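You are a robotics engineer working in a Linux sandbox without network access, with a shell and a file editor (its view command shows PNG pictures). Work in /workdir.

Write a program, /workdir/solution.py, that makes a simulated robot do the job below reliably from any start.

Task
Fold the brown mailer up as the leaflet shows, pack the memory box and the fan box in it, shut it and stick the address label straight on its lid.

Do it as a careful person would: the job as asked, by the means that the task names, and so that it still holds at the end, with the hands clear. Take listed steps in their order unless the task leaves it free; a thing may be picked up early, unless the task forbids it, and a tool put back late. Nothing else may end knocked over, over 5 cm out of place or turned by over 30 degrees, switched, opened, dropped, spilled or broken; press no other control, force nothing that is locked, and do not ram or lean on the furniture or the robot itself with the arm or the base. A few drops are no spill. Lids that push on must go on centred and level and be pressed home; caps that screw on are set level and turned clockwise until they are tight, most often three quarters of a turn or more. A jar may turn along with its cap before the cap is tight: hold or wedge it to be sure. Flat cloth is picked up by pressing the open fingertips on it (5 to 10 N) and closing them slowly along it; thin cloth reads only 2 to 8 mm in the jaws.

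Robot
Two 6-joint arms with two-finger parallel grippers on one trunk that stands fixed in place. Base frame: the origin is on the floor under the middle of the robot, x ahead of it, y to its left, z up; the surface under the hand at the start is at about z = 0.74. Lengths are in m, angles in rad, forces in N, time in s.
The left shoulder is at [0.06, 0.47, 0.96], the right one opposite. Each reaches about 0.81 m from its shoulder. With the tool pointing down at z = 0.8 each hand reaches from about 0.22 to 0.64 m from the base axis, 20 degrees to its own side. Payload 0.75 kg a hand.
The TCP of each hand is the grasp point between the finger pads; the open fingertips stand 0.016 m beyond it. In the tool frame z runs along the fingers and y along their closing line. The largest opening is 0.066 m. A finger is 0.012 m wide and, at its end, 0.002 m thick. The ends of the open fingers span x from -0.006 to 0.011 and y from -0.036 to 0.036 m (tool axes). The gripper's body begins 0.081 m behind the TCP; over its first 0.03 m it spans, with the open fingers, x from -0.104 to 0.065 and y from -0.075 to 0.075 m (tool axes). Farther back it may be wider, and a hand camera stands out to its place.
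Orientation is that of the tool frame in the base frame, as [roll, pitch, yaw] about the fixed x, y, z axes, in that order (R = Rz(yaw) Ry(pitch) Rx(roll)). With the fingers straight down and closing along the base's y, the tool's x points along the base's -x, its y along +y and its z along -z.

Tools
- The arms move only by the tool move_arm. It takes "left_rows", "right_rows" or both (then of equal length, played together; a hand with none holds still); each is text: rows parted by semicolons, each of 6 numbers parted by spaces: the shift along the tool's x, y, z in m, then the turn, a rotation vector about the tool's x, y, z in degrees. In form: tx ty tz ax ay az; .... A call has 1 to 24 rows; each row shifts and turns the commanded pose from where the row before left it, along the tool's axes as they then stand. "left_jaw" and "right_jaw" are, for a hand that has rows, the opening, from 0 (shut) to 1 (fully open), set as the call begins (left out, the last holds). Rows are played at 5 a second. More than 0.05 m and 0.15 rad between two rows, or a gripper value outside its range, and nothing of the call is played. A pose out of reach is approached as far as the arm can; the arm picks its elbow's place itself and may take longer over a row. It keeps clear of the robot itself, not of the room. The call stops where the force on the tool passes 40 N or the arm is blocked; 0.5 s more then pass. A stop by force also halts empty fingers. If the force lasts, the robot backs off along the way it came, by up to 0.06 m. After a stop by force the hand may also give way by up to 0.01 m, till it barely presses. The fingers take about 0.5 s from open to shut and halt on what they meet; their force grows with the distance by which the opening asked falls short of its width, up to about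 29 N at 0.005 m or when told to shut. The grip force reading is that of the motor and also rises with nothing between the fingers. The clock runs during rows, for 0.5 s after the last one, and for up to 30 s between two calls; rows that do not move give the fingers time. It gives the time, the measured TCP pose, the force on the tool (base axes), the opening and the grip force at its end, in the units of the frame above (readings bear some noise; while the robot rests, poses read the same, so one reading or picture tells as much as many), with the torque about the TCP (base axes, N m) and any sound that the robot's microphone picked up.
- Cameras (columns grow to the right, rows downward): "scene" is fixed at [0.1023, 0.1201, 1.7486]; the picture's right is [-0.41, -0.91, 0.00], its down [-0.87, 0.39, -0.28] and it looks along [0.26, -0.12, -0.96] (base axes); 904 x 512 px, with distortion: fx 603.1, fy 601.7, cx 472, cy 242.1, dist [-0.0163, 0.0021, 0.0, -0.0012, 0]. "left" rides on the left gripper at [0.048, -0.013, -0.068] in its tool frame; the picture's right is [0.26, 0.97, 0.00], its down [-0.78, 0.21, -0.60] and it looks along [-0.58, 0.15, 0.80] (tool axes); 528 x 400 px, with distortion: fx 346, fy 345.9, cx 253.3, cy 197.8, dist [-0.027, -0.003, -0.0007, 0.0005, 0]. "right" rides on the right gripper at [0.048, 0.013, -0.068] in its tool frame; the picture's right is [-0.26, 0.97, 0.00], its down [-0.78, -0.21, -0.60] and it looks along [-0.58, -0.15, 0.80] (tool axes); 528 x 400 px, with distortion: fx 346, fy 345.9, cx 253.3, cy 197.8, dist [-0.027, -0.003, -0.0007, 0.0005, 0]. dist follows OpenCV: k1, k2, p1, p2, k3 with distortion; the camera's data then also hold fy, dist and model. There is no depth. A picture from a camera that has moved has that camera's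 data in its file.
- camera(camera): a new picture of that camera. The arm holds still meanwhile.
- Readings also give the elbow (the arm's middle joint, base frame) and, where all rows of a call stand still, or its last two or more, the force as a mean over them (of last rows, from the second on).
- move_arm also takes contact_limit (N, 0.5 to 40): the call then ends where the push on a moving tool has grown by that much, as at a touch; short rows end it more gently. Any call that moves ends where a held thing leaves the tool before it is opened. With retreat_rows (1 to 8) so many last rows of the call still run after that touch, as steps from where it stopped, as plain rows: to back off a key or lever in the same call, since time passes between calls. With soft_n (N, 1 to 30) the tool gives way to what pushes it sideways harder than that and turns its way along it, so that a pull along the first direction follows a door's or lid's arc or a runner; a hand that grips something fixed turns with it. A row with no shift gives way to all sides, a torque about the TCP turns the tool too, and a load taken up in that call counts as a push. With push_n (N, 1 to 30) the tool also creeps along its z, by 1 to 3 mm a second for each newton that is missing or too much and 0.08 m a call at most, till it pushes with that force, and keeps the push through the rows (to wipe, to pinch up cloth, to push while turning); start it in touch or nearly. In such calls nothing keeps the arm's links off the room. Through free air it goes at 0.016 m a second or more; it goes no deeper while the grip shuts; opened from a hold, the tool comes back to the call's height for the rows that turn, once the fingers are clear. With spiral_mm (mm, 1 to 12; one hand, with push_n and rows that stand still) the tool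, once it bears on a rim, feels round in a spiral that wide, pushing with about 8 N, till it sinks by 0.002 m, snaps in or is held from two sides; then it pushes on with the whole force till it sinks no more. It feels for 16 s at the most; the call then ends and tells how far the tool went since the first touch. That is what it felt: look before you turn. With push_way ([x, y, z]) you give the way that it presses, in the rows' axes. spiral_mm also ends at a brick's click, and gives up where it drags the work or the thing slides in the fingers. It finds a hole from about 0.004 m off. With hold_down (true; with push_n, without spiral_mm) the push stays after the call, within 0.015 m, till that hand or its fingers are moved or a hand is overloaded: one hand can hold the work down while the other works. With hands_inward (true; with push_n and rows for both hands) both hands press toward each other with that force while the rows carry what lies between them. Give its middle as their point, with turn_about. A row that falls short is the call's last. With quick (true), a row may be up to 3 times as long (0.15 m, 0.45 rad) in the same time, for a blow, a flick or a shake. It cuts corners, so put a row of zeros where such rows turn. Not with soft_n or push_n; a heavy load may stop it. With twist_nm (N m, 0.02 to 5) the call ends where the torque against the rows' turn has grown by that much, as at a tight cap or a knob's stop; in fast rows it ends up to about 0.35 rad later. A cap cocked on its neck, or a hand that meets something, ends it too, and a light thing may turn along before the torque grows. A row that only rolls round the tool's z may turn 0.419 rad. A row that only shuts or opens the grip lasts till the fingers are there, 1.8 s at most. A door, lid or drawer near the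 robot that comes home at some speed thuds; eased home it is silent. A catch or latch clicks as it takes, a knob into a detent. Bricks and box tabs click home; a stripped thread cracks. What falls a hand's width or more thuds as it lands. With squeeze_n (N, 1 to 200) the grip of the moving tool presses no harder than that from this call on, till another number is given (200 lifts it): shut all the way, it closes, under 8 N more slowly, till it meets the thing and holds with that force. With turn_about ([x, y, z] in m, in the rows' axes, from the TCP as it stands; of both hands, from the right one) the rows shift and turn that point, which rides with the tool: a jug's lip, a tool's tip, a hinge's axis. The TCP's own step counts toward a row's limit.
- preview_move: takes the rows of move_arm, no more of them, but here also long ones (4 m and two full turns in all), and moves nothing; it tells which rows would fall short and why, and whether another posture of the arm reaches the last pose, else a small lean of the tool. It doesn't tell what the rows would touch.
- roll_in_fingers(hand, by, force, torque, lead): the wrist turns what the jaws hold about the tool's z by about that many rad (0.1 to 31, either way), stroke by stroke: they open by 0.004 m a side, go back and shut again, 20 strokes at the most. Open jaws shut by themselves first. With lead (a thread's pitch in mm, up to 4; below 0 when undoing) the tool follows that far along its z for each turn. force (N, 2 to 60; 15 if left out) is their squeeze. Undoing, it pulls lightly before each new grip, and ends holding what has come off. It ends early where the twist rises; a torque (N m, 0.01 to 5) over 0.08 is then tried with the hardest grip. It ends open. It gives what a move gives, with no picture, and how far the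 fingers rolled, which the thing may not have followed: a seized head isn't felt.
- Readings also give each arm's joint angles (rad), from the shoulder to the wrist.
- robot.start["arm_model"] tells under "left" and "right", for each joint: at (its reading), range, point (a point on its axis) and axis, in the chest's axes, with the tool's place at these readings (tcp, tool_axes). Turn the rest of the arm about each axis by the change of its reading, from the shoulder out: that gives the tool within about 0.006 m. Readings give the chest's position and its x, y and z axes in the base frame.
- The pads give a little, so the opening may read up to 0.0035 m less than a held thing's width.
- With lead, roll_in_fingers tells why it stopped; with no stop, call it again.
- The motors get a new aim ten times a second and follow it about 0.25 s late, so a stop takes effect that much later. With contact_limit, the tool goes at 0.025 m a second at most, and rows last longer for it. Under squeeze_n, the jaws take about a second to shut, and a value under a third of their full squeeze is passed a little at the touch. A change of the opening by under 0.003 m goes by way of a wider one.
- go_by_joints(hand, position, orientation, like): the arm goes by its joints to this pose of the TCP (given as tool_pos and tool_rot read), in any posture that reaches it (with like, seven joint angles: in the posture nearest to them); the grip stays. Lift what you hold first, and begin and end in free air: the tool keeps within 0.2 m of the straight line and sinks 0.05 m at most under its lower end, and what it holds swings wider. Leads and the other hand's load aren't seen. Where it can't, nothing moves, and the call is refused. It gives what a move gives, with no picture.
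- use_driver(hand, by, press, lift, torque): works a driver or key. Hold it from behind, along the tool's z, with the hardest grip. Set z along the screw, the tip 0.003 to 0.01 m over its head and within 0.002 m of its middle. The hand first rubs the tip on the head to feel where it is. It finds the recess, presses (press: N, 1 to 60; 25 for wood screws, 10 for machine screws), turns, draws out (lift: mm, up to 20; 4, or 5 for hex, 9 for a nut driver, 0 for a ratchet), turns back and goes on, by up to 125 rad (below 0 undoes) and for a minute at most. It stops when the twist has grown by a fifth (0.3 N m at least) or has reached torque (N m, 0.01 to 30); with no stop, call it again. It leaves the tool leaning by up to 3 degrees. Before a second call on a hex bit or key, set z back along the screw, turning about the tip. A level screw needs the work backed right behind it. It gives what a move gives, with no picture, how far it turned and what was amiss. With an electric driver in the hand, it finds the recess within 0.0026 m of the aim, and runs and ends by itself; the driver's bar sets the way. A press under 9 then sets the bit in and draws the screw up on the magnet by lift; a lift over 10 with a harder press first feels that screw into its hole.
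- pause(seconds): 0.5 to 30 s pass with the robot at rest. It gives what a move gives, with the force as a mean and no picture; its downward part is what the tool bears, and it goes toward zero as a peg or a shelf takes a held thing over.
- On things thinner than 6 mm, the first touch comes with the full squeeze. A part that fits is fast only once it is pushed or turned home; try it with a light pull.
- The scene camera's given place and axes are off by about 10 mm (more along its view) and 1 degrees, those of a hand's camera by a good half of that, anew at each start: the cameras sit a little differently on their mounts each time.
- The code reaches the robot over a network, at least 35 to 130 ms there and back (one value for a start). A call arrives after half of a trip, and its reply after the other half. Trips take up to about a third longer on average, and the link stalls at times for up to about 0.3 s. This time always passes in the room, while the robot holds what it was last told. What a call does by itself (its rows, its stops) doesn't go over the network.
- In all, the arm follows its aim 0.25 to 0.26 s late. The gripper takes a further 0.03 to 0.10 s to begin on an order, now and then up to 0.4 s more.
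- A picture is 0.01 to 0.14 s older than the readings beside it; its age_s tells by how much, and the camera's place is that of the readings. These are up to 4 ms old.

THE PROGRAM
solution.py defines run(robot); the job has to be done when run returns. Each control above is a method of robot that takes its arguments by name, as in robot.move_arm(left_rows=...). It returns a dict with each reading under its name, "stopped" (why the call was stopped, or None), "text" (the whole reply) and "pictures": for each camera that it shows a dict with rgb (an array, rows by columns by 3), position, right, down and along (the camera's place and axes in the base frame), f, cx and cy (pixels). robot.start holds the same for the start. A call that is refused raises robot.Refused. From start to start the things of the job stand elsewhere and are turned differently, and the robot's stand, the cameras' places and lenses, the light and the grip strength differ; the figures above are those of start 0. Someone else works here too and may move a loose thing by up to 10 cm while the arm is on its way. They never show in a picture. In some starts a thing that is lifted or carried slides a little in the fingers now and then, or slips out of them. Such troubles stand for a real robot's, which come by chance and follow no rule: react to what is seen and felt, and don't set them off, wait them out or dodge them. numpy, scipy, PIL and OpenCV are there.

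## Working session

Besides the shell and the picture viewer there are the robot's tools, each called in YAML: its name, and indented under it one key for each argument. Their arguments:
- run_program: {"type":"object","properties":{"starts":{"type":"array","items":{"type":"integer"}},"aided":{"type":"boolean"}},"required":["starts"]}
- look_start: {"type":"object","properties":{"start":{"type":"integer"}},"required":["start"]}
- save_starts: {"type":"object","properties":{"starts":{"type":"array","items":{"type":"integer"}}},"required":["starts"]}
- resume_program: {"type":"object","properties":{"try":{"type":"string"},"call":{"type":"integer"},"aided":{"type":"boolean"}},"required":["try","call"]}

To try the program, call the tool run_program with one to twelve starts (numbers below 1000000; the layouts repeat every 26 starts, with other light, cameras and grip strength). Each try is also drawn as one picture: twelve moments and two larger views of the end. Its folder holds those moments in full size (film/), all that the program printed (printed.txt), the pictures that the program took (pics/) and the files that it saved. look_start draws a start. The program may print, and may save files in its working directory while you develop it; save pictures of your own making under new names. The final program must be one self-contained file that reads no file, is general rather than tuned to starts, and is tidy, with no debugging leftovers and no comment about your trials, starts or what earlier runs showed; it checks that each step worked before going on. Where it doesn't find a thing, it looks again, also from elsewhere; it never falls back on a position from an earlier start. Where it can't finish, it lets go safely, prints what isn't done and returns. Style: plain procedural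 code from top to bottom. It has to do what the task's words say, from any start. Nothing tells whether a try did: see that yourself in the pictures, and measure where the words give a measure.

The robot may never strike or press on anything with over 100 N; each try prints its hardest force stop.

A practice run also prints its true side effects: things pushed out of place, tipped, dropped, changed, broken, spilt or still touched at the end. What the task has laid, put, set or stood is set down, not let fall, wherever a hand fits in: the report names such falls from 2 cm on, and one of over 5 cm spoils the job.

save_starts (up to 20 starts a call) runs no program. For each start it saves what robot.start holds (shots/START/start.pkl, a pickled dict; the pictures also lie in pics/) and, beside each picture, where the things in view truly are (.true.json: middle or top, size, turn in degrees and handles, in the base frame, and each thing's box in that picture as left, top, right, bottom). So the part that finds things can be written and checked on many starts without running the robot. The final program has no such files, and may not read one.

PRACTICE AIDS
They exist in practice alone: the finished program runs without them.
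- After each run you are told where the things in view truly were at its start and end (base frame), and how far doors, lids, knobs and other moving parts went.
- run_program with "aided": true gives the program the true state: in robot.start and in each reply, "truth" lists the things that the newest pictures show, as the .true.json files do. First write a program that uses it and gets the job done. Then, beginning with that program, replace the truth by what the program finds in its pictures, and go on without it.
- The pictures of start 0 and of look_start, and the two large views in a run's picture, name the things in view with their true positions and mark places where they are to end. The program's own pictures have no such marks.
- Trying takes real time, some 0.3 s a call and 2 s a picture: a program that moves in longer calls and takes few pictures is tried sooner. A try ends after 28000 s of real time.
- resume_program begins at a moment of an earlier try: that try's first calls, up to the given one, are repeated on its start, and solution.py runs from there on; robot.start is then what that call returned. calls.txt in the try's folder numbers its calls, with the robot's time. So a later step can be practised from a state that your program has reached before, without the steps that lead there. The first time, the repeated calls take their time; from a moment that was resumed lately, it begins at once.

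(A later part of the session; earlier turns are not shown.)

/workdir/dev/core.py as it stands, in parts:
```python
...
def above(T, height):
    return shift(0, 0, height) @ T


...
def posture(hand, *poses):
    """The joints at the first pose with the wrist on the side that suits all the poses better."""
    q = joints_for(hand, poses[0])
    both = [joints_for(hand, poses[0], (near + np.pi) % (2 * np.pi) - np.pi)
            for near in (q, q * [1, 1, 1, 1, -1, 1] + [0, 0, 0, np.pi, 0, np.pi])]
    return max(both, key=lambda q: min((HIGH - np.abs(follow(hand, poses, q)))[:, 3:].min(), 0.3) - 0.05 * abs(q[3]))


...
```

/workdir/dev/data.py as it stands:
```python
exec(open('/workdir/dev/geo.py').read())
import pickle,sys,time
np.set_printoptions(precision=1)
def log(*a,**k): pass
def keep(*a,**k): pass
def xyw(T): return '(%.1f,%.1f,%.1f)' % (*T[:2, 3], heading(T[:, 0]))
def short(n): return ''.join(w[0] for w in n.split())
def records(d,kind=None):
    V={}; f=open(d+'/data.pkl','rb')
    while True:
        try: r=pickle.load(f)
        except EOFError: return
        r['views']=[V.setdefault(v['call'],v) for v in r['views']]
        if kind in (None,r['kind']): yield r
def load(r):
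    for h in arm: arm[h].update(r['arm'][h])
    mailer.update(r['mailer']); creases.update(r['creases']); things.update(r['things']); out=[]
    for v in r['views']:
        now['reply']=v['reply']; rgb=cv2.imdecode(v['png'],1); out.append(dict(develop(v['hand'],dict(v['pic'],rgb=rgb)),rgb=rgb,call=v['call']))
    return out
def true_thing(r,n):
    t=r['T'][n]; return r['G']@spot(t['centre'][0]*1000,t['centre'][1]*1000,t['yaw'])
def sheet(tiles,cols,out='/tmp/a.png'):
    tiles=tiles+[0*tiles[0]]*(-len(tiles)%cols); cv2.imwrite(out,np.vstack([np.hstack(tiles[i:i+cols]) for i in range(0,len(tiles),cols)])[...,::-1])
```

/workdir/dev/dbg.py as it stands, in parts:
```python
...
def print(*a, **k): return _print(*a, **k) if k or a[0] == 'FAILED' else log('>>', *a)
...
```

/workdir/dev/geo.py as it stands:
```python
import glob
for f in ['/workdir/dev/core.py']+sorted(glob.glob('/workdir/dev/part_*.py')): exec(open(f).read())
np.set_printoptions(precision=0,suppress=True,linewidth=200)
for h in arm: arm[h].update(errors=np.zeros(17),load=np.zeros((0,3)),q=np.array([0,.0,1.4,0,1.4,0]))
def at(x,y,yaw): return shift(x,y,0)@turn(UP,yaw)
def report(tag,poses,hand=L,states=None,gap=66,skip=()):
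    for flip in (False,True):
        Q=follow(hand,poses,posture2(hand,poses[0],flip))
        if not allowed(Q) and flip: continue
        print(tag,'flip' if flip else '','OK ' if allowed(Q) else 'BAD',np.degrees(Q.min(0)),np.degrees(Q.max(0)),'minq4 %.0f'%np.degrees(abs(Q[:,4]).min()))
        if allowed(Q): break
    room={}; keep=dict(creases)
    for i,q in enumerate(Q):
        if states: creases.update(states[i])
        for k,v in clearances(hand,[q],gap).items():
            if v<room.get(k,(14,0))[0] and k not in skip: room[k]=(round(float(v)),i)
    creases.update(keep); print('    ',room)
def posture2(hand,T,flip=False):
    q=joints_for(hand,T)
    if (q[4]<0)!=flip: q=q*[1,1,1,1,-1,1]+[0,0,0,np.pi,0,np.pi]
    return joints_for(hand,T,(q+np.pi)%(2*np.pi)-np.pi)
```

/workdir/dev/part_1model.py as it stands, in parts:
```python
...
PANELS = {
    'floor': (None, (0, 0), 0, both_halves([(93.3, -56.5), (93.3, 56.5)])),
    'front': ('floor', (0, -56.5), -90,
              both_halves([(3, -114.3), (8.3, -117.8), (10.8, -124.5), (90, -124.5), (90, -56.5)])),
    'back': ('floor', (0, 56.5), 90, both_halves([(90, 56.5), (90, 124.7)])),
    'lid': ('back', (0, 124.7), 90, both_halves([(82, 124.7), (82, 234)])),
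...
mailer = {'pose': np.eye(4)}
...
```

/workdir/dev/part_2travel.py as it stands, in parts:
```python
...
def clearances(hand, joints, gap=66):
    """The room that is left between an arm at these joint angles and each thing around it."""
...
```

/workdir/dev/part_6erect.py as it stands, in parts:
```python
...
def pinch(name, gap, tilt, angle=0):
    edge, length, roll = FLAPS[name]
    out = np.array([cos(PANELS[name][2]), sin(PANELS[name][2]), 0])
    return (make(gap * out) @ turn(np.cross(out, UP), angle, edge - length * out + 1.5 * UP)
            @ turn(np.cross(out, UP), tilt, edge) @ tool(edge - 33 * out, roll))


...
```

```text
truly, at the start (base frame, m): brown mailer middle [0.364, 0.23, 0.741], turned -73.0 degrees; memory box middle [0.393, -0.115, 0.748], turned 10.0 degrees; brown mailer inside top [0.367, 0.231, 0.743], turned -73.0 degrees; fan box middle [0.329, -0.204, 0.751], turned 174.0 degrees; address label middle [0.404, -0.319, 0.815], turned -91.0 degrees; brown mailer front wall middle [0.277, 0.203, 0.741], turned to 0.0 degrees (shut 90.0, open 0.0); brown mailer right front ear middle [0.312, 0.094, 0.741], turned to -0.0 degrees (shut 90.0, open 0.0); brown mailer right outer wall middle [0.401, 0.107, 0.741], turned to -0.0 degrees (shut 90.0, open 0.0); brown mailer right wall top middle [0.411, 0.072, 0.741], turned to 0.0 degrees (shut 90.0, open 0.0); brown mailer right inner wall middle [0.422, 0.037, 0.741], turned to 0.0 degrees (shut 90.0, open 0.0); brown mailer back wall middle [0.45, 0.256, 0.741], turned to -0.0 degrees (shut 90.0, open 0.0); brown mailer left front ear middle [0.245, 0.314, 0.741], turned to -0.0 degrees (shut 90.0, open 0.0); brown mailer right back ear middle [0.482, 0.145, 0.741], turned to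 0.0 degrees (shut 90.0, open 0.0); brown mailer left outer wall middle [0.327, 0.352, 0.741], turned to -0.0 degrees (shut 90.0, open 0.0); brown mailer left wall top middle [0.316, 0.387, 0.741], turned to 0.0 degrees (shut 90.0, open 0.0); label feeder middle [0.43, -0.319, 0.777], turned -91.0 degrees
truly, at the end (base frame, m): brown mailer middle [0.374, 0.157, 0.741], turned -77.0 degrees; address label middle [0.379, 0.135, 0.809], turned -76.0 degrees; brown mailer lid middle [0.379, 0.158, 0.807], turned to 95.5 degrees (shut 90.0, open 0.0); brown mailer right wall top middle [0.395, 0.069, 0.809], turned to 94.4 degrees (shut 90.0, open 0.0); brown mailer left wall top middle [0.353, 0.245, 0.809], turned to 93.5 degrees (shut 90.0, open 0.0); label feeder middle [0.43, -0.319, 0.777], turned -91.0 degrees; brown mailer right lid wing middle [0.399, 0.081, 0.782], turned to 94.9 degrees (shut 90.0, open 0.0); brown mailer back wall middle [0.431, 0.17, 0.776], turned to 86.9 degrees (shut 90.0, open 0.0); brown mailer tuck flap middle [0.324, 0.145, 0.774], turned to 83.6 degrees (shut 90.0, open 0.0); brown mailer front wall middle [0.316, 0.143, 0.775], turned to 85.1 degrees (shut 90.0, open 0.0); brown mailer left lid wing middle [0.362, 0.236, 0.782], turned to 95.4 degrees (shut 90.0, open 0.0); brown mailer right inner wall middle [0.394, 0.073, 0.776], turned to 85.0 degrees (shut 90.0, open 0.0); brown mailer right outer wall middle [0.396, 0.066, 0.776], turned to 89.6 degrees (shut 90.0, open 0.0); brown mailer right back ear middle [0.427, 0.077, 0.775], turned to 89.5 degrees (shut 90.0, open 0.0); brown mailer right front ear middle [0.362, 0.061, 0.776], turned to 89.5 degrees (shut 90.0, open 0.0); brown mailer left inner wall middle [0.354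, 0.241, 0.776], turned to 85.9 degrees (shut 90.0, open 0.0)
truly, parts that move: brown mailer front wall turns from 90 (shut) to 0 (open) degrees: 0 at the start, 0 to 146.2 on the way, 85.1 at the end; brown mailer right front ear turns from 90 (shut) to 0 (open) degrees: -0 at the start, -22.1 to 154 on the way, 89.5 at the end; brown mailer right outer wall turns from 90 (shut) to 0 (open) degrees: -0 at the start, -0.7 to 90.4 on the way, 89.6 at the end; brown mailer right wall top turns from 90 (shut) to 0 (open) degrees: 0 at the start, -0.4 to 95 on the way, 94.4 at the end; brown mailer right inner wall turns from 90 (shut) to 0 (open) degrees: 0 at the start, 0 to 111.5 on the way, 85 at the end; brown mailer back wall turns from 90 (shut) to 0 (open) degrees: -0 at the start, -0.1 to 149.5 on the way, 86.9 at the end; brown mailer left front ear turns from 90 (shut) to 0 (open) degrees: -0 at the start, -22.1 to 140.8 on the way, 89.5 at the end; brown mailer right back ear turns from 90 (shut) to 0 (open) degrees: 0 at the start, -33.1 to 139.8 on the way, 89.5 at the end

start 93: the program ran to its end; ended at 1795 s after 944 calls; force stops 0; side effects: none; picture: runs/068_start93/film.png
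truly, at the start (base frame, m): brown mailer middle [0.359, 0.376, 0.741], turned -85.0 degrees; memory box middle [0.349, 0.031, 0.748], turned 137.0 degrees; brown mailer inside top [0.363, 0.376, 0.743], turned -85.0 degrees; fan box middle [0.313, -0.13, 0.751], turned -176.0 degrees; address label middle [0.345, -0.279, 0.815], turned -94.0 degrees; brown mailer back wall middle [0.449, 0.383, 0.741], turned to -0.0 degrees (shut 90.0, open 0.0); brown mailer front wall middle [0.269, 0.368, 0.741], turned to 0.0 degrees (shut 90.0, open 0.0); brown mailer right outer wall middle [0.37, 0.249, 0.741], turned to -0.0 degrees (shut 90.0, open 0.0); brown mailer right back ear middle [0.458, 0.269, 0.741], turned to 0.0 degrees (shut 90.0, open 0.0); brown mailer left outer wall middle [0.348, 0.503, 0.741], turned to -0.0 degrees (shut 90.0, open 0.0); brown mailer left back ear middle [0.438, 0.498, 0.741], turned to 0.0 degrees (shut 90.0, open 0.0); brown mailer right front ear middle [0.28, 0.254, 0.741], turned to -0.0 degrees (shut 90.0, open 0.0); brown mailer right wall top middle [0.373, 0.212, 0.741], turned to 0.0 degrees (shut 90.0, open 0.0); brown mailer lid middle [0.538, 0.391, 0.741], turned to -0.0 degrees (shut 90.0, open 0.0); brown mailer left front ear middle [0.261, 0.483, 0.741], turned to -0.0 degrees (shut 90.0, open 0.0); mailer leaflet middle [0.57, -0.139, 0.873], turned -97.0 degrees
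truly, at the end (base frame, m): brown mailer middle [0.373, 0.161, 0.741], turned -74.0 degrees; address label middle [0.377, 0.142, 0.809], turned -75.0 degrees; brown mailer lid middle [0.378, 0.163, 0.807], turned to 95.2 degrees (shut 90.0, open 0.0); brown mailer right wall top middle [0.397, 0.075, 0.809], turned to 94.2 degrees (shut 90.0, open 0.0); label feeder middle [0.371, -0.28, 0.777], turned -94.0 degrees; brown mailer right lid wing middle [0.4, 0.086, 0.782], turned to 94.0 degrees (shut 90.0, open 0.0); brown mailer left wall top middle [0.348, 0.248, 0.809], turned to 93.4 degrees (shut 90.0, open 0.0); brown mailer tuck flap middle [0.323, 0.147, 0.774], turned to 83.9 degrees (shut 90.0, open 0.0); brown mailer front wall middle [0.316, 0.145, 0.775], turned to 85.2 degrees (shut 90.0, open 0.0); brown mailer right inner wall middle [0.396, 0.078, 0.776], turned to 85.2 degrees (shut 90.0, open 0.0); brown mailer right front ear middle [0.364, 0.065, 0.776], turned to 89.5 degrees (shut 90.0, open 0.0); brown mailer right outer wall middle [0.398, 0.071, 0.776], turned to 89.6 degrees (shut 90.0, open 0.0); brown mailer back wall middle [0.429, 0.177, 0.776], turned to 87.1 degrees (shut 90.0, open 0.0); brown mailer right back ear middle [0.429, 0.084, 0.775], turned to 89.5 degrees (shut 90.0, open 0.0); brown mailer left lid wing middle [0.357, 0.24, 0.782], turned to 95.2 degrees (shut 90.0, open 0.0); brown mailer left inner wall middle [0.349, 0.245, 0.776], turned to 86.0 degrees (shut 90.0, open 0.0)
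truly, parts that move: brown mailer back wall turns from 90 (shut) to 0 (open) degrees: -0 at the start, -0.1 to 152.3 on the way, 87.1 at the end; brown mailer front wall turns from 90 (shut) to 0 (open) degrees: 0 at the start, 0 to 144.5 on the way, 85.2 at the end; brown mailer right outer wall turns from 90 (shut) to 0 (open) degrees: -0 at the start, -0.7 to 90.4 on the way, 89.6 at the end; brown mailer right back ear turns from 90 (shut) to 0 (open) degrees: 0 at the start, -31.3 to 140.5 on the way, 89.5 at the end; brown mailer left outer wall turns from 90 (shut) to 0 (open) degrees: -0 at the start, -0.7 to 90.4 on the way, 89.6 at the end; brown mailer left back ear turns from 90 (shut) to 0 (open) degrees: 0 at the start, -44.3 to 143.2 on the way, 89.5 at the end; brown mailer right front ear turns from 90 (shut) to 0 (open) degrees: -0 at the start, -17.9 to 152.7 on the way, 89.5 at the end; brown mailer right wall top turns from 90 (shut) to 0 (open) degrees: 0 at the start, -0.4 to 98 on the way, 94.2 at the end

start 96: the program ran to its end; ended at 1521 s after 803 calls; force stops 0; side effects: none; picture: runs/068_start96/film.png
truly, at the start (base frame, m): brown mailer middle [0.399, 0.343, 0.741], turned -84.0 degrees; memory box middle [0.37, 0.027, 0.748], turned -4.0 degrees; brown mailer inside top [0.403, 0.343, 0.743], turned -84.0 degrees; fan box middle [0.372, -0.126, 0.751], turned 169.0 degrees; address label middle [0.316, -0.264, 0.815], turned -89.0 degrees; brown mailer front wall middle [0.31, 0.334, 0.741], turned to 0.0 degrees (shut 90.0, open 0.0); brown mailer left front ear middle [0.299, 0.448, 0.741], turned to -0.0 degrees (shut 90.0, open 0.0); brown mailer right front ear middle [0.322, 0.219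, 0.741], turned to -0.0 degrees (shut 90.0, open 0.0); brown mailer left outer wall middle [0.386, 0.47, 0.741], turned to -0.0 degrees (shut 90.0, open 0.0); brown mailer back wall middle [0.489, 0.352, 0.741], turned to -0.0 degrees (shut 90.0, open 0.0); brown mailer right outer wall middle [0.412, 0.216, 0.741], turned to -0.0 degrees (shut 90.0, open 0.0); brown mailer left wall top middle [0.383, 0.507, 0.741], turned to 0.0 degrees (shut 90.0, open 0.0); brown mailer left back ear middle [0.476, 0.467, 0.741], turned to 0.0 degrees (shut 90.0, open 0.0); brown mailer right wall top middle [0.416, 0.179, 0.741], turned to 0.0 degrees (shut 90.0, open 0.0); brown mailer right back ear middle [0.5, 0.238, 0.741], turned to 0.0 degrees (shut 90.0, open 0.0); brown mailer left inner wall middle [0.379, 0.544, 0.741], turned to 0.0 degrees (shut 90.0, open 0.0)
truly, at the end (base frame, m): address label middle [0.398, 0.149, 0.809], turned -71.0 degrees; brown mailer lid middle [0.388, 0.169, 0.807], turned to 91.3 degrees (shut 90.0, open 0.0); brown mailer left wall top middle [0.359, 0.254, 0.809], turned to 93.9 degrees (shut 90.0, open 0.0); brown mailer right wall top middle [0.418, 0.084, 0.809], turned to 94.7 degrees (shut 90.0, open 0.0); brown mailer back wall middle [0.441, 0.187, 0.776], turned to 91.1 degrees (shut 90.0, open 0.0); brown mailer left lid wing middle [0.363, 0.245, 0.782], turned to 94.7 degrees (shut 90.0, open 0.0); brown mailer tuck flap middle [0.337, 0.151, 0.774], turned to 88.2 degrees (shut 90.0, open 0.0); brown mailer front wall middle [0.332, 0.15, 0.775], turned to 85.1 degrees (shut 90.0, open 0.0); brown mailer right lid wing middle [0.416, 0.094, 0.782], turned to 94.5 degrees (shut 90.0, open 0.0); brown mailer left inner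 wall middle [0.36, 0.251, 0.776], turned to 85.4 degrees (shut 90.0, open 0.0); brown mailer left outer wall middle [0.357, 0.257, 0.776], turned to 89.6 degrees (shut 90.0, open 0.0); brown mailer left front ear middle [0.326, 0.243, 0.776], turned to 89.5 degrees (shut 90.0, open 0.0); brown mailer right inner wall middle [0.416, 0.087, 0.775], turned to 84.7 degrees (shut 90.0, open 0.0); brown mailer right outer wall middle [0.419, 0.081, 0.776], turned to 89.6 degrees (shut 90.0, open 0.0); brown mailer right front ear middle [0.385, 0.073, 0.776], turned to 89.5 degrees (shut 90.0, open 0.0); label feeder middle [0.341, -0.263, 0.777], turned -89.0 degrees
truly, parts that move: brown mailer front wall turns from 90 (shut) to 0 (open) degrees: 0 at the start, 0 to 145.5 on the way, 85.1 at the end; brown mailer left front ear turns from 90 (shut) to 0 (open) degrees: -0 at the start, -20.2 to 141.9 on the way, 89.5 at the end; brown mailer right front ear turns from 90 (shut) to 0 (open) degrees: -0 at the start, -20.2 to 150.6 on the way, 89.5 at the end; brown mailer left outer wall turns from 90 (shut) to 0 (open) degrees: -0 at the start, -0.9 to 90.4 on the way, 89.6 at the end; brown mailer back wall turns from 90 (shut) to 0 (open) degrees: -0 at the start, -0.1 to 149.8 on the way, 91.1 at the end; brown mailer right outer wall turns from 90 (shut) to 0 (open) degrees: -0 at the start, -0.7 to 90.4 on the way, 89.6 at the end; brown mailer left wall top turns from 90 (shut) to 0 (open) degrees: 0 at the start, -0.9 to 95 on the way, 93.9 at the end; brown mailer left back ear turns from 90 (shut) to 0 (open) degrees: 0 at the start, -34.3 to 143.1 on the way, 89.5 at the end

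start 97: the program ran to its end; ended at 1650 s after 818 calls; force stops 0; side effects: none; picture: runs/068_start97/film.png
truly, at the start (base frame, m): brown mailer middle [0.434, 0.33, 0.741], turned -93.0 degrees; memory box middle [0.386, 0.031, 0.748], turned 16.0 degrees; brown mailer inside top [0.438, 0.33, 0.743], turned -93.0 degrees; fan box middle [0.453, -0.097, 0.751], turned 169.0 degrees; address label middle [0.394, -0.217, 0.815], turned -85.0 degrees; brown mailer front wall middle [0.344, 0.334, 0.741], turned to 0.0 degrees (shut 90.0, open 0.0); brown mailer right front ear middle [0.34, 0.219, 0.741], turned to -0.0 degrees (shut 90.0, open 0.0); label feeder middle [0.42, -0.215, 0.777], turned -85.0 degrees; brown mailer right outer wall middle [0.428, 0.202, 0.741], turned to -0.0 degrees (shut 90.0, open 0.0); brown mailer right wall top middle [0.427, 0.165, 0.741], turned to 0.0 degrees (shut 90.0, open 0.0); brown mailer left front ear middle [0.35, 0.449, 0.741], turned to -0.0 degrees (shut 90.0, open 0.0); brown mailer back wall middle [0.525, 0.326, 0.741], turned to -0.0 degrees (shut 90.0, open 0.0); brown mailer right inner wall middle [0.425, 0.128, 0.741], turned to 0.0 degrees (shut 90.0, open 0.0); brown mailer right back ear middle [0.518, 0.211, 0.741], turned to 0.0 degrees (shut 90.0, open 0.0); brown mailer left outer wall middle [0.44, 0.457, 0.741], turned to -0.0 degrees (shut 90.0, open 0.0); mailer leaflet middle [0.636, -0.063, 0.873], turned -89.0 degrees
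truly, at the end (base frame, m): address label middle [0.376, 0.146, 0.809], turned -74.0 degrees; brown mailer lid middle [0.376, 0.166, 0.807], turned to 93.8 degrees (shut 90.0, open 0.0); brown mailer right wall top middle [0.397, 0.078, 0.809], turned to 94.6 degrees (shut 90.0, open 0.0); brown mailer left wall top middle [0.349, 0.252, 0.809], turned to 93.9 degrees (shut 90.0, open 0.0); brown mailer tuck flap middle [0.322, 0.151, 0.774], turned to 85.5 degrees (shut 90.0, open 0.0); brown mailer front wall middle [0.316, 0.149, 0.775], turned to 85.3 degrees (shut 90.0, open 0.0); brown mailer right lid wing middle [0.399, 0.088, 0.782], turned to 93.7 degrees (shut 90.0, open 0.0); brown mailer left lid wing middle [0.356, 0.243, 0.782], turned to 95.0 degrees (shut 90.0, open 0.0); brown mailer back wall middle [0.428, 0.18, 0.776], turned to 88.6 degrees (shut 90.0, open 0.0); brown mailer right inner wall middle [0.396, 0.081, 0.776], turned to 84.8 degrees (shut 90.0, open 0.0); brown mailer right outer wall middle [0.398, 0.075, 0.776], turned to 89.6 degrees (shut 90.0, open 0.0); brown mailer left inner wall middle [0.35, 0.248, 0.776], turned to 85.4 degrees (shut 90.0, open 0.0); brown mailer left front ear middle [0.316, 0.242, 0.776], turned to 89.5 degrees (shut 90.0, open 0.0); brown mailer left outer wall middle [0.348, 0.255, 0.776], turned to 89.6 degrees (shut 90.0, open 0.0); label feeder middle [0.42, -0.215, 0.777], turned -86.0 degrees; mailer leaflet middle [0.636, -0.063, 0.873], turned -89.0 degrees
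truly, parts that move: brown mailer front wall turns from 90 (shut) to 0 (open) degrees: 0 at the start, 0 to 145.1 on the way, 85.3 at the end; brown mailer right front ear turns from 90 (shut) to 0 (open) degrees: -0 at the start, -19.4 to 150.8 on the way, 89.5 at the end; brown mailer right outer wall turns from 90 (shut) to 0 (open) degrees: -0 at the start, -0.8 to 90.4 on the way, 89.6 at the end; brown mailer right wall top turns from 90 (shut) to 0 (open) degrees: 0 at the start, -0.6 to 97.9 on the way, 94.6 at the end; brown mailer left front ear turns from 90 (shut) to 0 (open) degrees: -0 at the start, -19.4 to 140.1 on the way, 89.5 at the end; brown mailer back wall turns from 90 (shut) to 0 (open) degrees: -0 at the start, -0.1 to 150.4 on the way, 88.6 at the end; brown mailer right inner wall turns from 90 (shut) to 0 (open) degrees: 0 at the start, 0 to 111.9 on the way, 84.8 at the end; brown mailer right back ear turns from 90 (shut) to 0 (open) degrees: 0 at the start, -17.9 to 140.9 on the way, 89.5 at the end
```

```bash
cd /workdir && dev/s 068 | cut -c1-330; f() { grep -v "^  File\|^    \|^Traceback" | cut -c1-170; }; echo == 83;  sed -n '/MARK make_room/,$p' runs/068_start83/log.txt | f | head -8; for s in 94 106; do echo == $s; sed -n '/MARK fold_right_wing/,$p' runs/068_start$s/log.txt | f | head -24; done
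```

```text
068_start106 fm:78 ft:10 mr:5 ff:54 fb:73 fle:56 fls:61 [right hand finds no free way] fre:66 frs:48 frw:24 [left hand finds no free way] [memory box slipped in fingers] [fingers do not get round memory bo] [left hand finds no free way] [fingers do not get round memory bo] [fingers do not get round memory bo] [fingers do not get
068_start110 fm:82 ft:10 [memory box slipped in fingers] [memory box slipped in fingers] [memory box is not in hand] [memory box slipped in fingers] mr:97 ff:76 fb:66 fle:50 fls:64 fre:58 frs:45 frw:31 p:131 s:88 ptl:14 BAD#908 sl:100
068_start112 fm:79 ft:10 mr:27 ff:165 fb:64 fle:47 fls:62 fre:50 BAD#524 frs:51 frw:24 [fan box slipped in fingers] p:144 s:91 ptl:14 BAD#925 BAD#932 sl:108
068_start79 fm:83 ft:10 mr:2 ff:55 fb:63 fle:48 fls:60 fre:55 frs:48 frw:23 p:141 s:88 ptl:14 sl:99
068_start83 fm:77 ft:10 mr:2 [(left hand): force on tool passed ] [(left hand): force on tool passed ] [(left hand): force on tool passed ] [(left hand): force on tool passed ] [(left hand): force on tool passed ] [(left hand): force on tool passed ] ath>.Failed: it did not work in several tries
068_start85 fm:75 ft:10 mr:25 ff:39 fb:64 fle:49 fls:60 fre:51 frs:47 frw:22 p:109 s:85 ptl:13 sl:100
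068_start91 fm:79 ft:10 mr:2 ff:73 fb:165 fle:50 fls:58 fre:58 frs:47 BAD#563 frw:28 p:114 BAD#768 s:85 ptl:14 sl:106
068_start92 fm:79 ft:10 mr:2 ff:57 fb:61 fle:51 fls:60 fre:49 frs:47 frw:22 p:138 BAD#665 s:90 ptl:14 BAD#775 sl:99
068_start93 fm:77 ft:10 mr:26 ff:59 [left arm does not reach] fb:218 fle:46 fls:59 fre:50 frs:48 frw:29 p:113 s:94 ptl:15 BAD#940 sl:100
068_start94 fm:89 ft:10 mr:48 ff:40 fb:65 fle:46 fls:59 fre:57 frs:46 frw:24 [memory box is not where it was] [fingers do not get round memory bo] [memory box slipped in fingers] BAD#631 BAD#635 BAD#639 BAD#643 <run_path>.Failed: the mailer is not seen
068_start96 fm:76 ft:10 mr:28 ff:53 fb:72 fle:50 fls:62 fre:50 frs:49 frw:22 p:130 s:88 ptl:14 sl:99
068_start97 fm:77 ft:10 mr:2 ff:37 fb:114 fle:49 fls:65 fre:49 frs:48 frw:23 [fan box is not where it was] p:142 BAD#703 s:88 ptl:15 sl:99
== 83
MARK make_room 89 clock 154 cpu 10 pics 24
#102 look 0.93 1.2s moved (37.8,-32.5,-6.9) err (0.5,0.3,0.1)t0 f=0/0 
  !! 108 {'stopped': 'stopped in row 5 (left hand): the force on the tool passed its limit at 40 N (the readings are from after the '}
>> Trying again: stopped in row 5 (left hand): the force on the tool passed its limit at 40 N (the readings are from after the stop); the commanded pose is now the measur
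#118 look 0.93 1.1s moved (-0.2,-0.1,0.0) err (0.3,0.2,0.1)t0 f=-0/0 
  !! 124 {'stopped': 'stopped in row 5 (left hand): the force on the tool passed its limit at 40 N (the readings are from after the '}
>> Trying again: stopped in row 5 (left hand): the force on the tool passed its limit at 40 N (the readings are from after the stop); the commanded pose is now the measur
#134 look 0.93 0.8s moved (-0.1,-0.4,0.0) err (0.2,-0.2,0.1)t0 f=0/0 
== 94
MARK fold_right_wing 484 clock 1048 cpu 48 pics 66
#502 look 0.87 0.8s moved (1.8,2.2,-0.2) err (-0.2,1.0,-0.1)t0 
  #506 seen memory box 0.65 (309.0,-106.0,90.5) err (1.0,0.4,0.6) z8 t0
  #509 seen memory box 0.52 off(-6.0,-2.0,-0.0) err (-5.0,-1.6,0.6) z8 t0
  #513 took memory box r(344,-24,5)e(-1,1,-1)F(2,-2,4)w44.2 l=-1 rw=96
  #517 seen memory box 0.22 off(-8.0,-4.0,-6.0) err (-13.0,-2.0,-3.9) z30 t0
  #520 set memory box r(172,136,5)e(1,0,-1)F(8,-6,4)w44.1
  #526 seen memory box 0.75 (490.1,49.0,87.0) err (-0.8,0.5,0.1) z8 t0
#533 look 0.89 0.4s moved (0.3,-0.8,0.1) err (0.1,0.2,0.0)t0 
  #536 seen memory box 0.90 (490.1,49.0,87.5) err (-0.8,0.5,0.6) z8 t0
  #539 seen memory box 0.88 (490.1,49.0,87.0) err (-0.8,0.5,0.1) z8 t0
#546 look 0.87 0.4s moved (-0.5,0.2,0.0) err (-0.4,0.4,0.0)t0 
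  #550 seen memory box 0.89 (490.1,49.0,87.5) err (-0.8,0.5,0.6) z8 t0
  #555 seen memory box 0.86 (490.1,50.0,87.0) err (0.2,0.5,0.1) z8 t0
  #559 seen memory box 0.53 off(-10.0,0.0,-0.0) err (-9.8,0.5,0.1) z8 t0
>> Trying again: the memory box is not where it was
#568 look 0.79 0.4s moved (-0.1,0.6,0.0) err (-0.5,1.0,0.1)t0 
  #573 seen memory box 0.88 (490.1,49.0,87.5) err (-0.8,0.5,0.6) z8 t0
  #576 seen memory box 0.86 (490.1,49.0,87.0) err (-0.8,0.5,0.1) z8 t0
  #581 seen memory box 0.39 off(0.0,0.0,-0.0) err (-0.8,0.5,0.1) z8 t0
>> Trying again: the fingers do not get round the memory box
#593 look 0.77 0.8s moved (-4.7,2.3,3.3) err (-0.8,0.8,0.4)t0 
  #597 seen memory box 0.87 (490.1,49.0,87.0) err (-0.8,0.5,0.1) z8 t0
  #600 seen memory box 0.87 (491.1,48.9,87.0) err (-0.8,-0.5,0.1) z8 t0
== 106
MARK fold_right_wing 475 clock 1042 cpu 69 pics 69
#493 look 0.78 0.9s moved (-8.7,-1.2,0.2) err (1.0,-0.7,-0.0)t0 
  #496 seen memory box 0.32 (526.3,154.4,61.5) err (8.4,-0.2,0.3) z8 t0
  #506 seen memory box 0.62 (520.0,144.0,61.5) err (-3.7,0.3,0.3) z8 t0
#512 look 0.78 0.4s moved (-0.4,-0.1,-0.2) err (0.5,-0.8,-0.2)t0 
  #516 seen memory box 0.90 (521.4,146.6,61.5) err (-0.7,0.3,0.3) z8 t0
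  #520 seen memory box 0.81 (521.4,146.6,61.5) err (-0.7,0.3,0.3) z8 t0
NOWAY the left hand finds no free way [ 45.  27.  76. -11.  58. 139.] [ 29.  53.  56.  16.  75. -95.] [{}, {'lid': 24, 'tuck': 24}]
>> Trying again: the left hand finds no free way
#529 look 0.77 0.4s moved (-0.0,-0.6,0.1) err (0.5,-1.3,-0.1)t0 
  #532 seen memory box 0.65 (521.9,147.5,62.0) err (0.3,0.3,0.8) z8 t0
  #536 seen memory box 0.83 (521.4,146.6,61.5) err (-0.7,0.3,0.3) z8 t0
  #539 seen memory box 0.43 off(2.0,0.0,-0.0) err (1.3,0.3,0.3) z8 t0
  #548 took memory box l(78,158,7)e(-2,5,3)F(2,8,0)w44.0 rw=94
NOWAY the left hand finds no free way [ 30.  55.  56.  16.  72. -95.] [ 48.  15. 115. -21.  58. 145.] [{'table': 22, 'memory box': 5, 'fan box': 0, 'lid': 22, 'tuck': 13}
  #554 set memory box l(79,158,8)e(-3,3,-0)F(-1,-1,4)w44.0
>> Trying again: the memory box slipped in the fingers
#565 look 0.81 0.8s moved (0.3,0.5,0.0) err (0.8,-0.9,-0.1)t0 
  #568 seen memory box 0.74 (519.7,147.6,61.5) err (0.7,-0.3,-0.7) z8 t0
  #571 seen memory box 0.86 (519.2,146.7,62.0) err (-0.3,-0.3,-0.2) z8 t0
  #575 seen memory box 0.42 off(0.0,0.0,0.0) err (-0.3,-0.3,-0.2) z8 t0
>> Trying again: the fingers do not get round the memory box
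NOWAY the left hand finds no free way [ 36.  50.  52.   0.  80. -82.] [ 51.  17.  83. -24. 106. -46.] [{'lid': 11, 'tuck': 3, 'right wing': 14}, {}]
#587 look 0.73 0.7s moved (-0.4,0.8,-0.3) err (0.3,1.0,0.6)t0 
```

```bash
cd /workdir && sed -n '102,126p' runs/068_start83/calls.txt | tr '\n' ';'; cat > /tmp/l.py <<'E'
import sys,glob; sys.path.insert(0,'/workdir/dev')
from data import *
r=[r for r in records('/workdir/runs/068_start83','track')][0]; load(r); mailer['pose']=r['found'][1]
M=mailer['pose']; print(xyw(M))
for h in (30,6,-2):
    T=above(M@pinch('front',6,-6),h); q=posture(L,T); print(T[:3,3],np.degrees(q),{k:round(float(v)) for k,v in clearances(L,[q]).items() if v<90 and k not in PANELS})
for d in sorted(glob.glob('/workdir/runs/068*')):
    r=[r for r in records(d,'track') if 'front' in r['loose'] and r['creases']['front']==24]
    if r: print(d[-3:], xyw(r[0]['mailer']['pose']), (r[0]['mailer']['pose']@pinch('front',6,-6))[:2,3], end=' | ')
E
python3 /tmp/l.py; ls runs/068_start83/film; grep -h " ground \| slid " runs/068*/log.txt | cut -c7-75 | head -40
```

```text
102 177.8 s camera;103 185.1 s move_arm;104 186.5 s move_arm;105 187.9 s move_arm;106 189.1 s move_arm;107 190.0 s move_arm;108 191.5 s move_arm;109 192.5 s move_arm;110 194.5 s move_arm;111 195.5 s move_arm;112 196.5 s go_by_joints;113 200.6 s move_arm;114 201.7 s pause;115 201.8 s camera;116 204.4 s move_arm;117 205.5 s pause;118 205.6 s camera;119 212.8 s move_arm;120 214.1 s move_arm;121 215.5 s move_arm;122 216.7 s move_arm;123 217.5 s move_arm;124 219.0 s move_arm;125 220.0 s move_arm;126 222.0 s move_arm;(397.8,284.9,-96.5)
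[304.7 330.8  33.4] [ 32.8   9.3 139.7  -5.3  24.8 -62.8] {'table': 30, 'platform': 41}
[304.7 330.8   9.4] [ 32.8  14.4 140.1  -6.7  19.4 -61.3] {'table': 6, 'platform': 32}
[304.7 330.8   1.4] [ 32.8  16.1 140.1  -7.3  17.7 -60.6] {'table': -2, 'platform': 31}
106 (470.0,402.5,-114.1) [395.1 474.4] | 110 (429.8,228.2,-67.6) [326.1 223.4] | 112 (471.3,277.7,-19.5) [405.8 197.2] | t79 (431.6,319.4,-69.8) [327.8 318.5] | t85 (479.3,369.4,-46.8) [384.1 328. ] | t91 (432.3,328.8,-89.9) [334.6 363.6] | t92 (432.5,290.5,-72.2) [328.8 294. ] | t93 (422.5,373.3,-83.8) [321.6 397.5] | t94 (454.5,308.7,-77.8) [351.6 322.3] | t96 (421.9,341.2,-83.8) [321.  365.5] | t97 (441.2,324.0,-93.3) [345.7 364.5] | 00_0s.png
01_17s.png
02_42s.png
03_65s.png
04_89s.png
05_111s.png
06_141s.png
07_167s.png
08_213s.png
09_252s.png
10_316s.png
11_338s.png
 ground tips z -0.1 6.9 l(-34,-97,3)e(1,1,2)F(1,-2,9)w66.0
 slid tips z 1.1 7.4 l(-34,-90,4)e(2,-2,-2)F(0,-3,0)w66.0
 ground tips z 6.9 -0.1 l(-206,-0,3)e(1,-0,2)F(-0,-0,8)w65.7 f=86
 slid tips z 8.5 1.9 l(-200,1,5)e(1,3,3)F(1,3,3)w65.6 M(3,-1,0)t0
 ground tips z -0.8 6.2 l(-35,-98,3)e(0,-1,1)F(-3,-1,6)w65.7
 slid tips z 1.8 8.6 l(-35,-89,5)e(-2,2,5)F(-8,-2,16)w65.7
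 ground tips z -1.0 6.1 l(-35,-97,3)e(1,1,2)F(1,1,6)w65.9
 slid tips z 0.1 7.0 l(-36,-89,4)e(-2,-1,-0)F(-5,-4,3)w66.0
 ground tips z 5.9 -0.9 l(-207,0,2)e(-1,2,1)F(-1,-3,3)w65.6 f=84 b=0
 slid tips z 7.7 0.7 l(-199,-1,4)e(-0,-1,0)F(-1,2,-4)w65.9 M(2,1,0)t0
 ground tips z -0.9 6.1 l(-35,-96,3)e(-0,1,1)F(-1,0,9)w65.8
 slid tips z 0.5 7.4 l(-35,-90,4)e(-0,-1,-1)F(6,-3,-5)w66.1
 ground tips z -0.8 6.0 l(-34,-98,3)e(-2,1,-2)F(-8,3,5)w65.5
 slid tips z 0.8 7.7 l(-35,-89,4)e(-0,-2,0)F(7,-3,-4)w65.6
 ground tips z -0.9 5.7 l(-37,-97,2)e(-1,-0,0)F(1,-1,6)w65.5
 slid tips z 0.6 7.6 l(-35,-89,4)e(-2,-1,-0)F(-6,1,-0)w65.8
 ground tips z -0.1 6.9 l(-33,-99,3)e(-2,1,-1)F(-6,2,4)w66.0
 slid tips z 2.3 9.3 l(-34,-89,6)e(-0,0,0)F(2,-1,-2)w66.0
 ground tips z -0.4 6.5 l(-34,-100,3)e(-2,-1,-2)F(-5,1,2)w65.8
 slid tips z 0.7 7.8 l(-35,-90,4)e(1,-1,1)F(7,-0,-3)w65.9
 ground tips z -0.7 6.4 l(-35,-97,3)e(-3,1,-1)F(-10,1,8)w65.9
 slid tips z 0.1 7.3 l(-35,-90,4)e(-0,-2,-0)F(6,-2,-5)w66.0
 ground tips z 7.5 0.7 l(-208,2,4)e(0,-2,-1)F(2,-3,3)w66.1 f=87 lfe=-
 slid tips z 9.1 1.9 l(-200,-1,5)e(-3,-1,0)F(-2,3,-4)w66.1 M(3,-0,0)t
 ground tips z -0.5 6.3 l(-35,-98,3)e(0,-0,1)F(-1,1,9)w65.8
 slid tips z 0.5 7.0 l(-35,-90,4)e(-1,-2,-1)F(-3,-4,2)w65.8
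 ground tips z 6.6 -0.4 l(-207,0,3)e(0,0,2)F(1,-2,11)w65.5 f=85
 slid tips z 7.5 0.7 l(-200,0,4)e(0,1,-1)F(-1,6,-4)w65.6 M(5,0,1)t0
 ground tips z -0.6 6.5 l(-35,-96,3)e(0,1,2)F(-1,-0,12)w65.9
 slid tips z 0.7 7.4 l(-35,-89,4)e(-1,-0,-2)F(-1,-1,-1)w65.9
 ground tips z 6.2 -0.6 l(-208,1,3)e(-1,1,1)F(1,-2,10)w65.4 f=85
 slid tips z 7.5 0.8 l(-200,0,4)e(-2,3,1)F(-3,5,-4)w65.7 M(3,1,1)t0
 ground tips z -0.9 5.9 l(-35,-98,3)e(-0,-0,3)F(-2,0,8)w65.8
 slid tips z 0.4 6.8 l(-35,-90,4)e(-1,-3,1)F(-1,-3,3)w65.8
 ground tips z 7.4 0.2 l(-208,3,4)e(-1,0,1)F(1,-4,3)w65.6 f=86
 slid tips z 9.0 1.9 l(-200,-0,5)e(-4,0,2)F(-3,2,-2)w65.4
 ground tips z 6.6 -0.4 l(-207,2,3)e(-1,-0,2)F(0,-4,4)w65.9
 slid tips z 8.9 2.2 l(-200,1,6)e(-3,3,4)F(-2,3,4)w65.9
 ground tips z 6.6 -0.4 l(-207,-1,3)e(-0,-1,2)F(-1,-1,6)w66.0
 slid tips z 9.1 2.1 l(-200,1,6)e(-2,2,5)F(-2,-1,14)w65.9
```

```bash
cd /workdir && for s in 112 91 93 97 79 85; do echo == $s; sed -n '/MARK make_room/,/MARK fold_back/p' runs/068_start$s/log.txt | grep -E "pressed|pinched|begun|raised|look|>>" | grep -B4 -A0 --no-group-separator "raised" | grep -v look | sed -E 's/^ +#[0-9]+ //; s/tips z //; s/t0//; s/pressed|pinched|begun//' | awk '{printf "%s |", $0} /raised/ {print ""}' | cut -c1-260 | head -5; done
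```

```text
== 112
 -1.3 2.0 l(-34,-82,0)e(1,7,-0)F(4,-7,25)w66.1 M(1,8,-1) | -1.3 1.7 l(-34,-84,0)e(1,5,-0)F(2,-7,23)w61.3 M(1,8,-1) | 0.8 1.9 l(-35,-79,1)e(0,11,-1)F(5,-8,12)w59.6 M(1,13,-1) |raised l(-36,-65,22)e(-1,10,-7)F(-2,1,12)w48.6 M(2,14,-2) |
 -1.3 1.9 l(-34,-82,0)e(1,7,-0)F(-3,-6,24)w65.9 M(1,7,-0) | -1.1 1.8 l(-34,-86,0)e(1,3,-0)F(1,-9,23)w57.5 M(1,7,-0) | 1.3 2.1 l(-35,-79,2)e(0,10,-1)F(5,-7,12)w57.2 M(1,15,-1) |raised l(-36,-65,23)e(-1,10,-7)F(-2,1,12)w48.9 M(0,17,-2) |
 -1.4 1.8 l(-35,-86,0)e(0,4,-0)F(2,-8,26)w65.8 M(-0,4,-0) | -1.2 1.8 l(-35,-87,0)e(0,2,-0)F(0,-8,23)w62.7 M(-0,4,-0) | 1.2 2.1 l(-36,-80,2)e(-1,10,-1)F(7,-7,11)w61.9 M(-0,12,-1) |raised l(-37,-63,23)e(-2,11,-7)F(-3,2,12)w49.3 M(0,13,-1) |
 -0.9 2.2 l(-36,-83,1)e(-1,7,-1)F(4,-7,19)w66.0 M(-0,7,-1) | -1.0 1.9 l(-36,-84,0)e(-1,5,-1)F(5,-8,21)w63.2 M(-0,7,-1) | 0.8 2.0 l(-37,-77,1)e(-2,13,-2)F(7,-5,10)w62.5 M(-1,14,-2) |raised l(-38,-64,23)e(-3,11,-7)F(-2,-0,10)w49.7 M(-1,14,-2) |
 -1.1 2.0 l(-36,-84,0)e(-1,6,-1)F(-5,-7,23)w66.2 M(-0,6,-0) | -1.0 2.0 l(-36,-85,0)e(-1,5,-1)F(-2,-7,23)w64.0 M(-0,6,-0) | 1.3 2.1 l(-37,-83,2)e(-2,7,-1)F(3,-6,12)w62.7 M(0,8,-1) |raised l(-38,-65,23)e(-3,10,-7)F(-2,1,12)w48.4 M(1,11,-2) |
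== 91
 -1.3 1.7 l(-36,-88,0)e(-1,2,-0)F(2,-1,16)w65.8 M(0,4,-1) | -1.3 1.7 l(-36,-88,0)e(-1,2,-0)F(2,-2,16)w65.4 M(0,4,-1) | 2.1 1.8 l(-36,-88,2)e(-1,2,-0)F(-1,-9,17)w65.3 M(0,4,-1) |raised l(-36,-74,29)e(-1,1,-0)F(-2,-9,17)w65.0 M(0,4,-1) f=54 |
 4.3 1.4 l(-199,1,3)e(-0,1,1)F(-10,3,19)w65.9 | 3.7 1.3 l(-199,0,2)e(-0,0,1)F(-9,3,22)w51.8 M(9,2,0) | 2.4 2.0 l(-191,-2,2)e(8,-2,-1)F(-6,5,7)w51.0 M(17,-0,0) |raised l(-179,-4,23)e(6,-4,-7)F(-0,-3,10)w49.9 M(20,2,1) |
 4.5 1.8 l(-199,2,3)e(-0,2,2)F(-8,2,20)w65.9 | 4.1 1.7 l(-199,1,3)e(-0,1,2)F(-8,2,23)w52.3 M(8,-1,-0) | 2.5 2.3 l(-191,-2,2)e(8,-2,-0)F(-4,4,7)w51.2 M(15,-2,1) |raised l(-179,-2,23)e(5,-2,-6)F(-2,-2,9)w50.4 M(17,-2,1) |
 4.7 1.7 l(-197,1,3)e(2,1,2)F(-8,2,22)w66.0 | 4.1 1.9 l(-199,1,3)e(0,1,2)F(-10,3,23)w51.2 M(7,0,0) | 2.4 2.1 l(-192,-1,2)e(7,-1,-1)F(-6,7,7)w50.6 M(14,-1,0) |raised l(-179,-3,23)e(5,-3,-6)F(0,-2,10)w49.1 M(17,-1,1) |
 4.7 1.7 l(-199,1,3)e(-0,1,2)F(-10,2,23)w66.0 | 4.1 2.0 l(-201,1,3)e(-2,1,2)F(-10,2,23)w51.3 M(7,0,1) | 2.5 2.2 l(-193,-2,2)e(6,-2,-0)F(-4,6,8)w50.7 M(14,0,1) |raised l(-180,-3,23)e(4,-3,-6)F(-2,-2,9)w49.4 M(16,-1,2) |
== 93
 0.8 3.7 l(-37,-87,2)e(-2,2,-0)F(-0,-4,23)w65.3 M(0,4,-1) | 0.7 3.7 l(-37,-87,2)e(-2,2,-0)F(1,-3,18)w65.2 M(0,4,-1) | 3.5 3.7 l(-36,-87,4)e(-1,3,-1)F(-1,-8,18)w65.1 M(0,4,-1) |raised l(-37,-74,30)e(-2,1,-1)F(-1,-9,18)w65.1 M(0,4,-1) f=54 |
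 6.8 4.1 l(-196,1,5)e(3,1,3)F(-7,1,23)w66.0 M(3,-1,0) | 5.9 4.1 l(-198,1,5)e(1,1,2)F(-9,1,22)w51.0 M(8,-1,0) | 4.1 4.3 l(-190,-2,4)e(9,-2,-0)F(-4,4,6)w49.6 M(15,-2,0) |raised l(-179,-3,25)e(6,-3,-6)F(-1,-3,8)w49.7 M(16,-2,0) |
 6.6 4.2 l(-198,2,5)e(1,2,2)F(-8,1,23)w66.0 | 5.7 4.1 l(-200,1,5)e(-1,1,2)F(-9,2,23)w51.4 M(5,-1,-0) | 4.2 4.4 l(-191,-1,4)e(8,-1,-0)F(-6,6,7)w49.9 M(13,-1,1) |raised l(-179,-3,25)e(6,-3,-6)F(-0,-4,8)w49.1 M(15,-1,1) |
 6.6 4.0 l(-196,1,5)e(3,1,2)F(-9,3,20)w66.1 M(4,0,0) | 6.0 4.1 l(-198,0,5)e(1,0,2)F(-8,2,25)w51.3 M(9,-1,0) | 4.1 4.1 l(-191,-2,4)e(8,-2,-0)F(-5,8,6)w50.2 M(15,-2,0) |raised l(-178,-4,25)e(7,-4,-6)F(-1,-4,8)w49.0 M(18,-2,1) |
 6.4 4.1 l(-198,1,5)e(1,1,3)F(-8,2,21)w66.0 M(4,-0,0) | 5.7 4.0 l(-198,0,5)e(1,0,2)F(-9,0,20)w51.1 M(9,-1,0) | 4.1 4.2 l(-191,-2,4)e(8,-2,-0)F(-5,6,7)w50.4 M(16,-2,0) |raised l(-179,-4,25)e(6,-4,-6)F(-1,-4,7)w49.2 M(18,-3,1) |
== 97
 -0.4 2.2 l(-37,-89,1)e(-2,1,-1)F(-1,-8,23)w66.0 M(-0,4,-0) | -0.5 2.1 l(-37,-89,1)e(-2,1,-1)F(0,-9,28)w65.7 M(-0,3,-0) | 2.6 2.3 l(-37,-89,2)e(-2,1,-1)F(-2,-12,20)w65.2 M(-0,4,-0) |raised l(-37,-74,30)e(-2,0,-0)F(-1,-11,18)w65.1 M(-0,4,-0) f=54 |
 4.8 1.9 l(-198,2,3)e(1,2,2)F(-6,-4,26)w66.1 M(4,-0,0) | 4.2 2.1 l(-201,2,3)e(-2,2,2)F(-9,-1,26)w52.1 M(8,1,0) | 2.4 2.1 l(-192,1,2)e(7,1,-1)F(-6,5,7)w51.4 M(17,-0,0) |raised l(-179,-1,23)e(6,-1,-6)F(-2,-2,10)w48.9 M(19,3,1) |
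 4.9 2.3 l(-199,2,4)e(-0,2,2)F(-9,-1,26)w66.0 | 4.6 2.6 l(-202,2,4)e(-3,2,2)F(-10,-1,25)w52.1 M(5,0,0) | 2.5 2.4 l(-192,0,2)e(7,0,-1)F(-6,6,10)w51.1 M(14,0,0) |raised l(-179,-2,23)e(6,-2,-6)F(-2,-1,9)w49.0 M(17,0,0) |
 2.8 -0.1 l(-195,-1,1)e(4,-1,0)F(-8,0,23)w66.1 M(8,1,1) | 2.4 -0.5 l(-196,-1,1)e(3,-1,-0)F(-8,-1,22)w63.6 M(8,1,1) | 2.5 2.4 l(-193,-1,2)e(6,-1,-0)F(-7,4,10)w63.6 M(10,2,2) |raised l(-178,-1,29)e(7,-1,-0)F(0,-5,19)w63.1 M(12,6,3) li=53 |
== 79
 -1.0 1.7 l(-36,-87,0)e(-1,2,-1)F(3,-5,25)w65.7 M(0,3,-1) | -1.1 1.7 l(-36,-87,0)e(-1,2,-1)F(1,-6,24)w65.9 M(0,3,-1) | 1.8 1.9 l(-35,-87,2)e(-0,2,-1)F(-2,-9,20)w65.2 M(0,3,-1) |raised l(-35,-73,29)e(-0,2,-1)F(-3,-6,21)w65.2 M(1,4,-1) f=54 |
 2.1 -0.8 l(-196,1,1)e(3,1,-0)F(-9,-1,25)w66.0 M(6,1,1) | 2.1 -0.7 l(-196,1,1)e(3,1,-0)F(-8,2,26)w65.5 M(6,1,1) | 1.9 1.9 l(-195,1,2)e(4,1,-1)F(-7,4,12)w65.0 M(6,3,2) |raised l(-180,1,29)e(5,1,-0)F(-3,-6,21)w63.0 M(9,7,3) li=53 |
== 85
 -0.9 2.1 l(-37,-87,1)e(-2,3,-0)F(1,-7,29)w65.9 M(0,4,-0) | -0.8 2.0 l(-37,-87,1)e(-2,2,-0)F(-0,-9,25)w65.8 M(0,4,-0) | 2.1 1.9 l(-36,-87,2)e(-1,3,-1)F(-4,-9,23)w65.4 M(0,4,-0) |raised l(-36,-72,29)e(-1,3,-1)F(-4,-6,20)w65.1 M(1,4,-1) f=53 |
 2.3 -0.6 l(-195,2,1)e(4,2,-0)F(-7,-1,23)w65.9 M(8,1,1) | 2.2 -0.7 l(-195,2,1)e(4,2,-0)F(-8,-1,26)w65.6 M(7,1,1) | 2.3 2.0 l(-194,1,2)e(5,1,-0)F(-7,4,12)w65.1 M(8,3,1) |raised l(-180,2,29)e(4,2,-0)F(-1,-5,22)w62.9 M(10,6,3) li=54 |
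```

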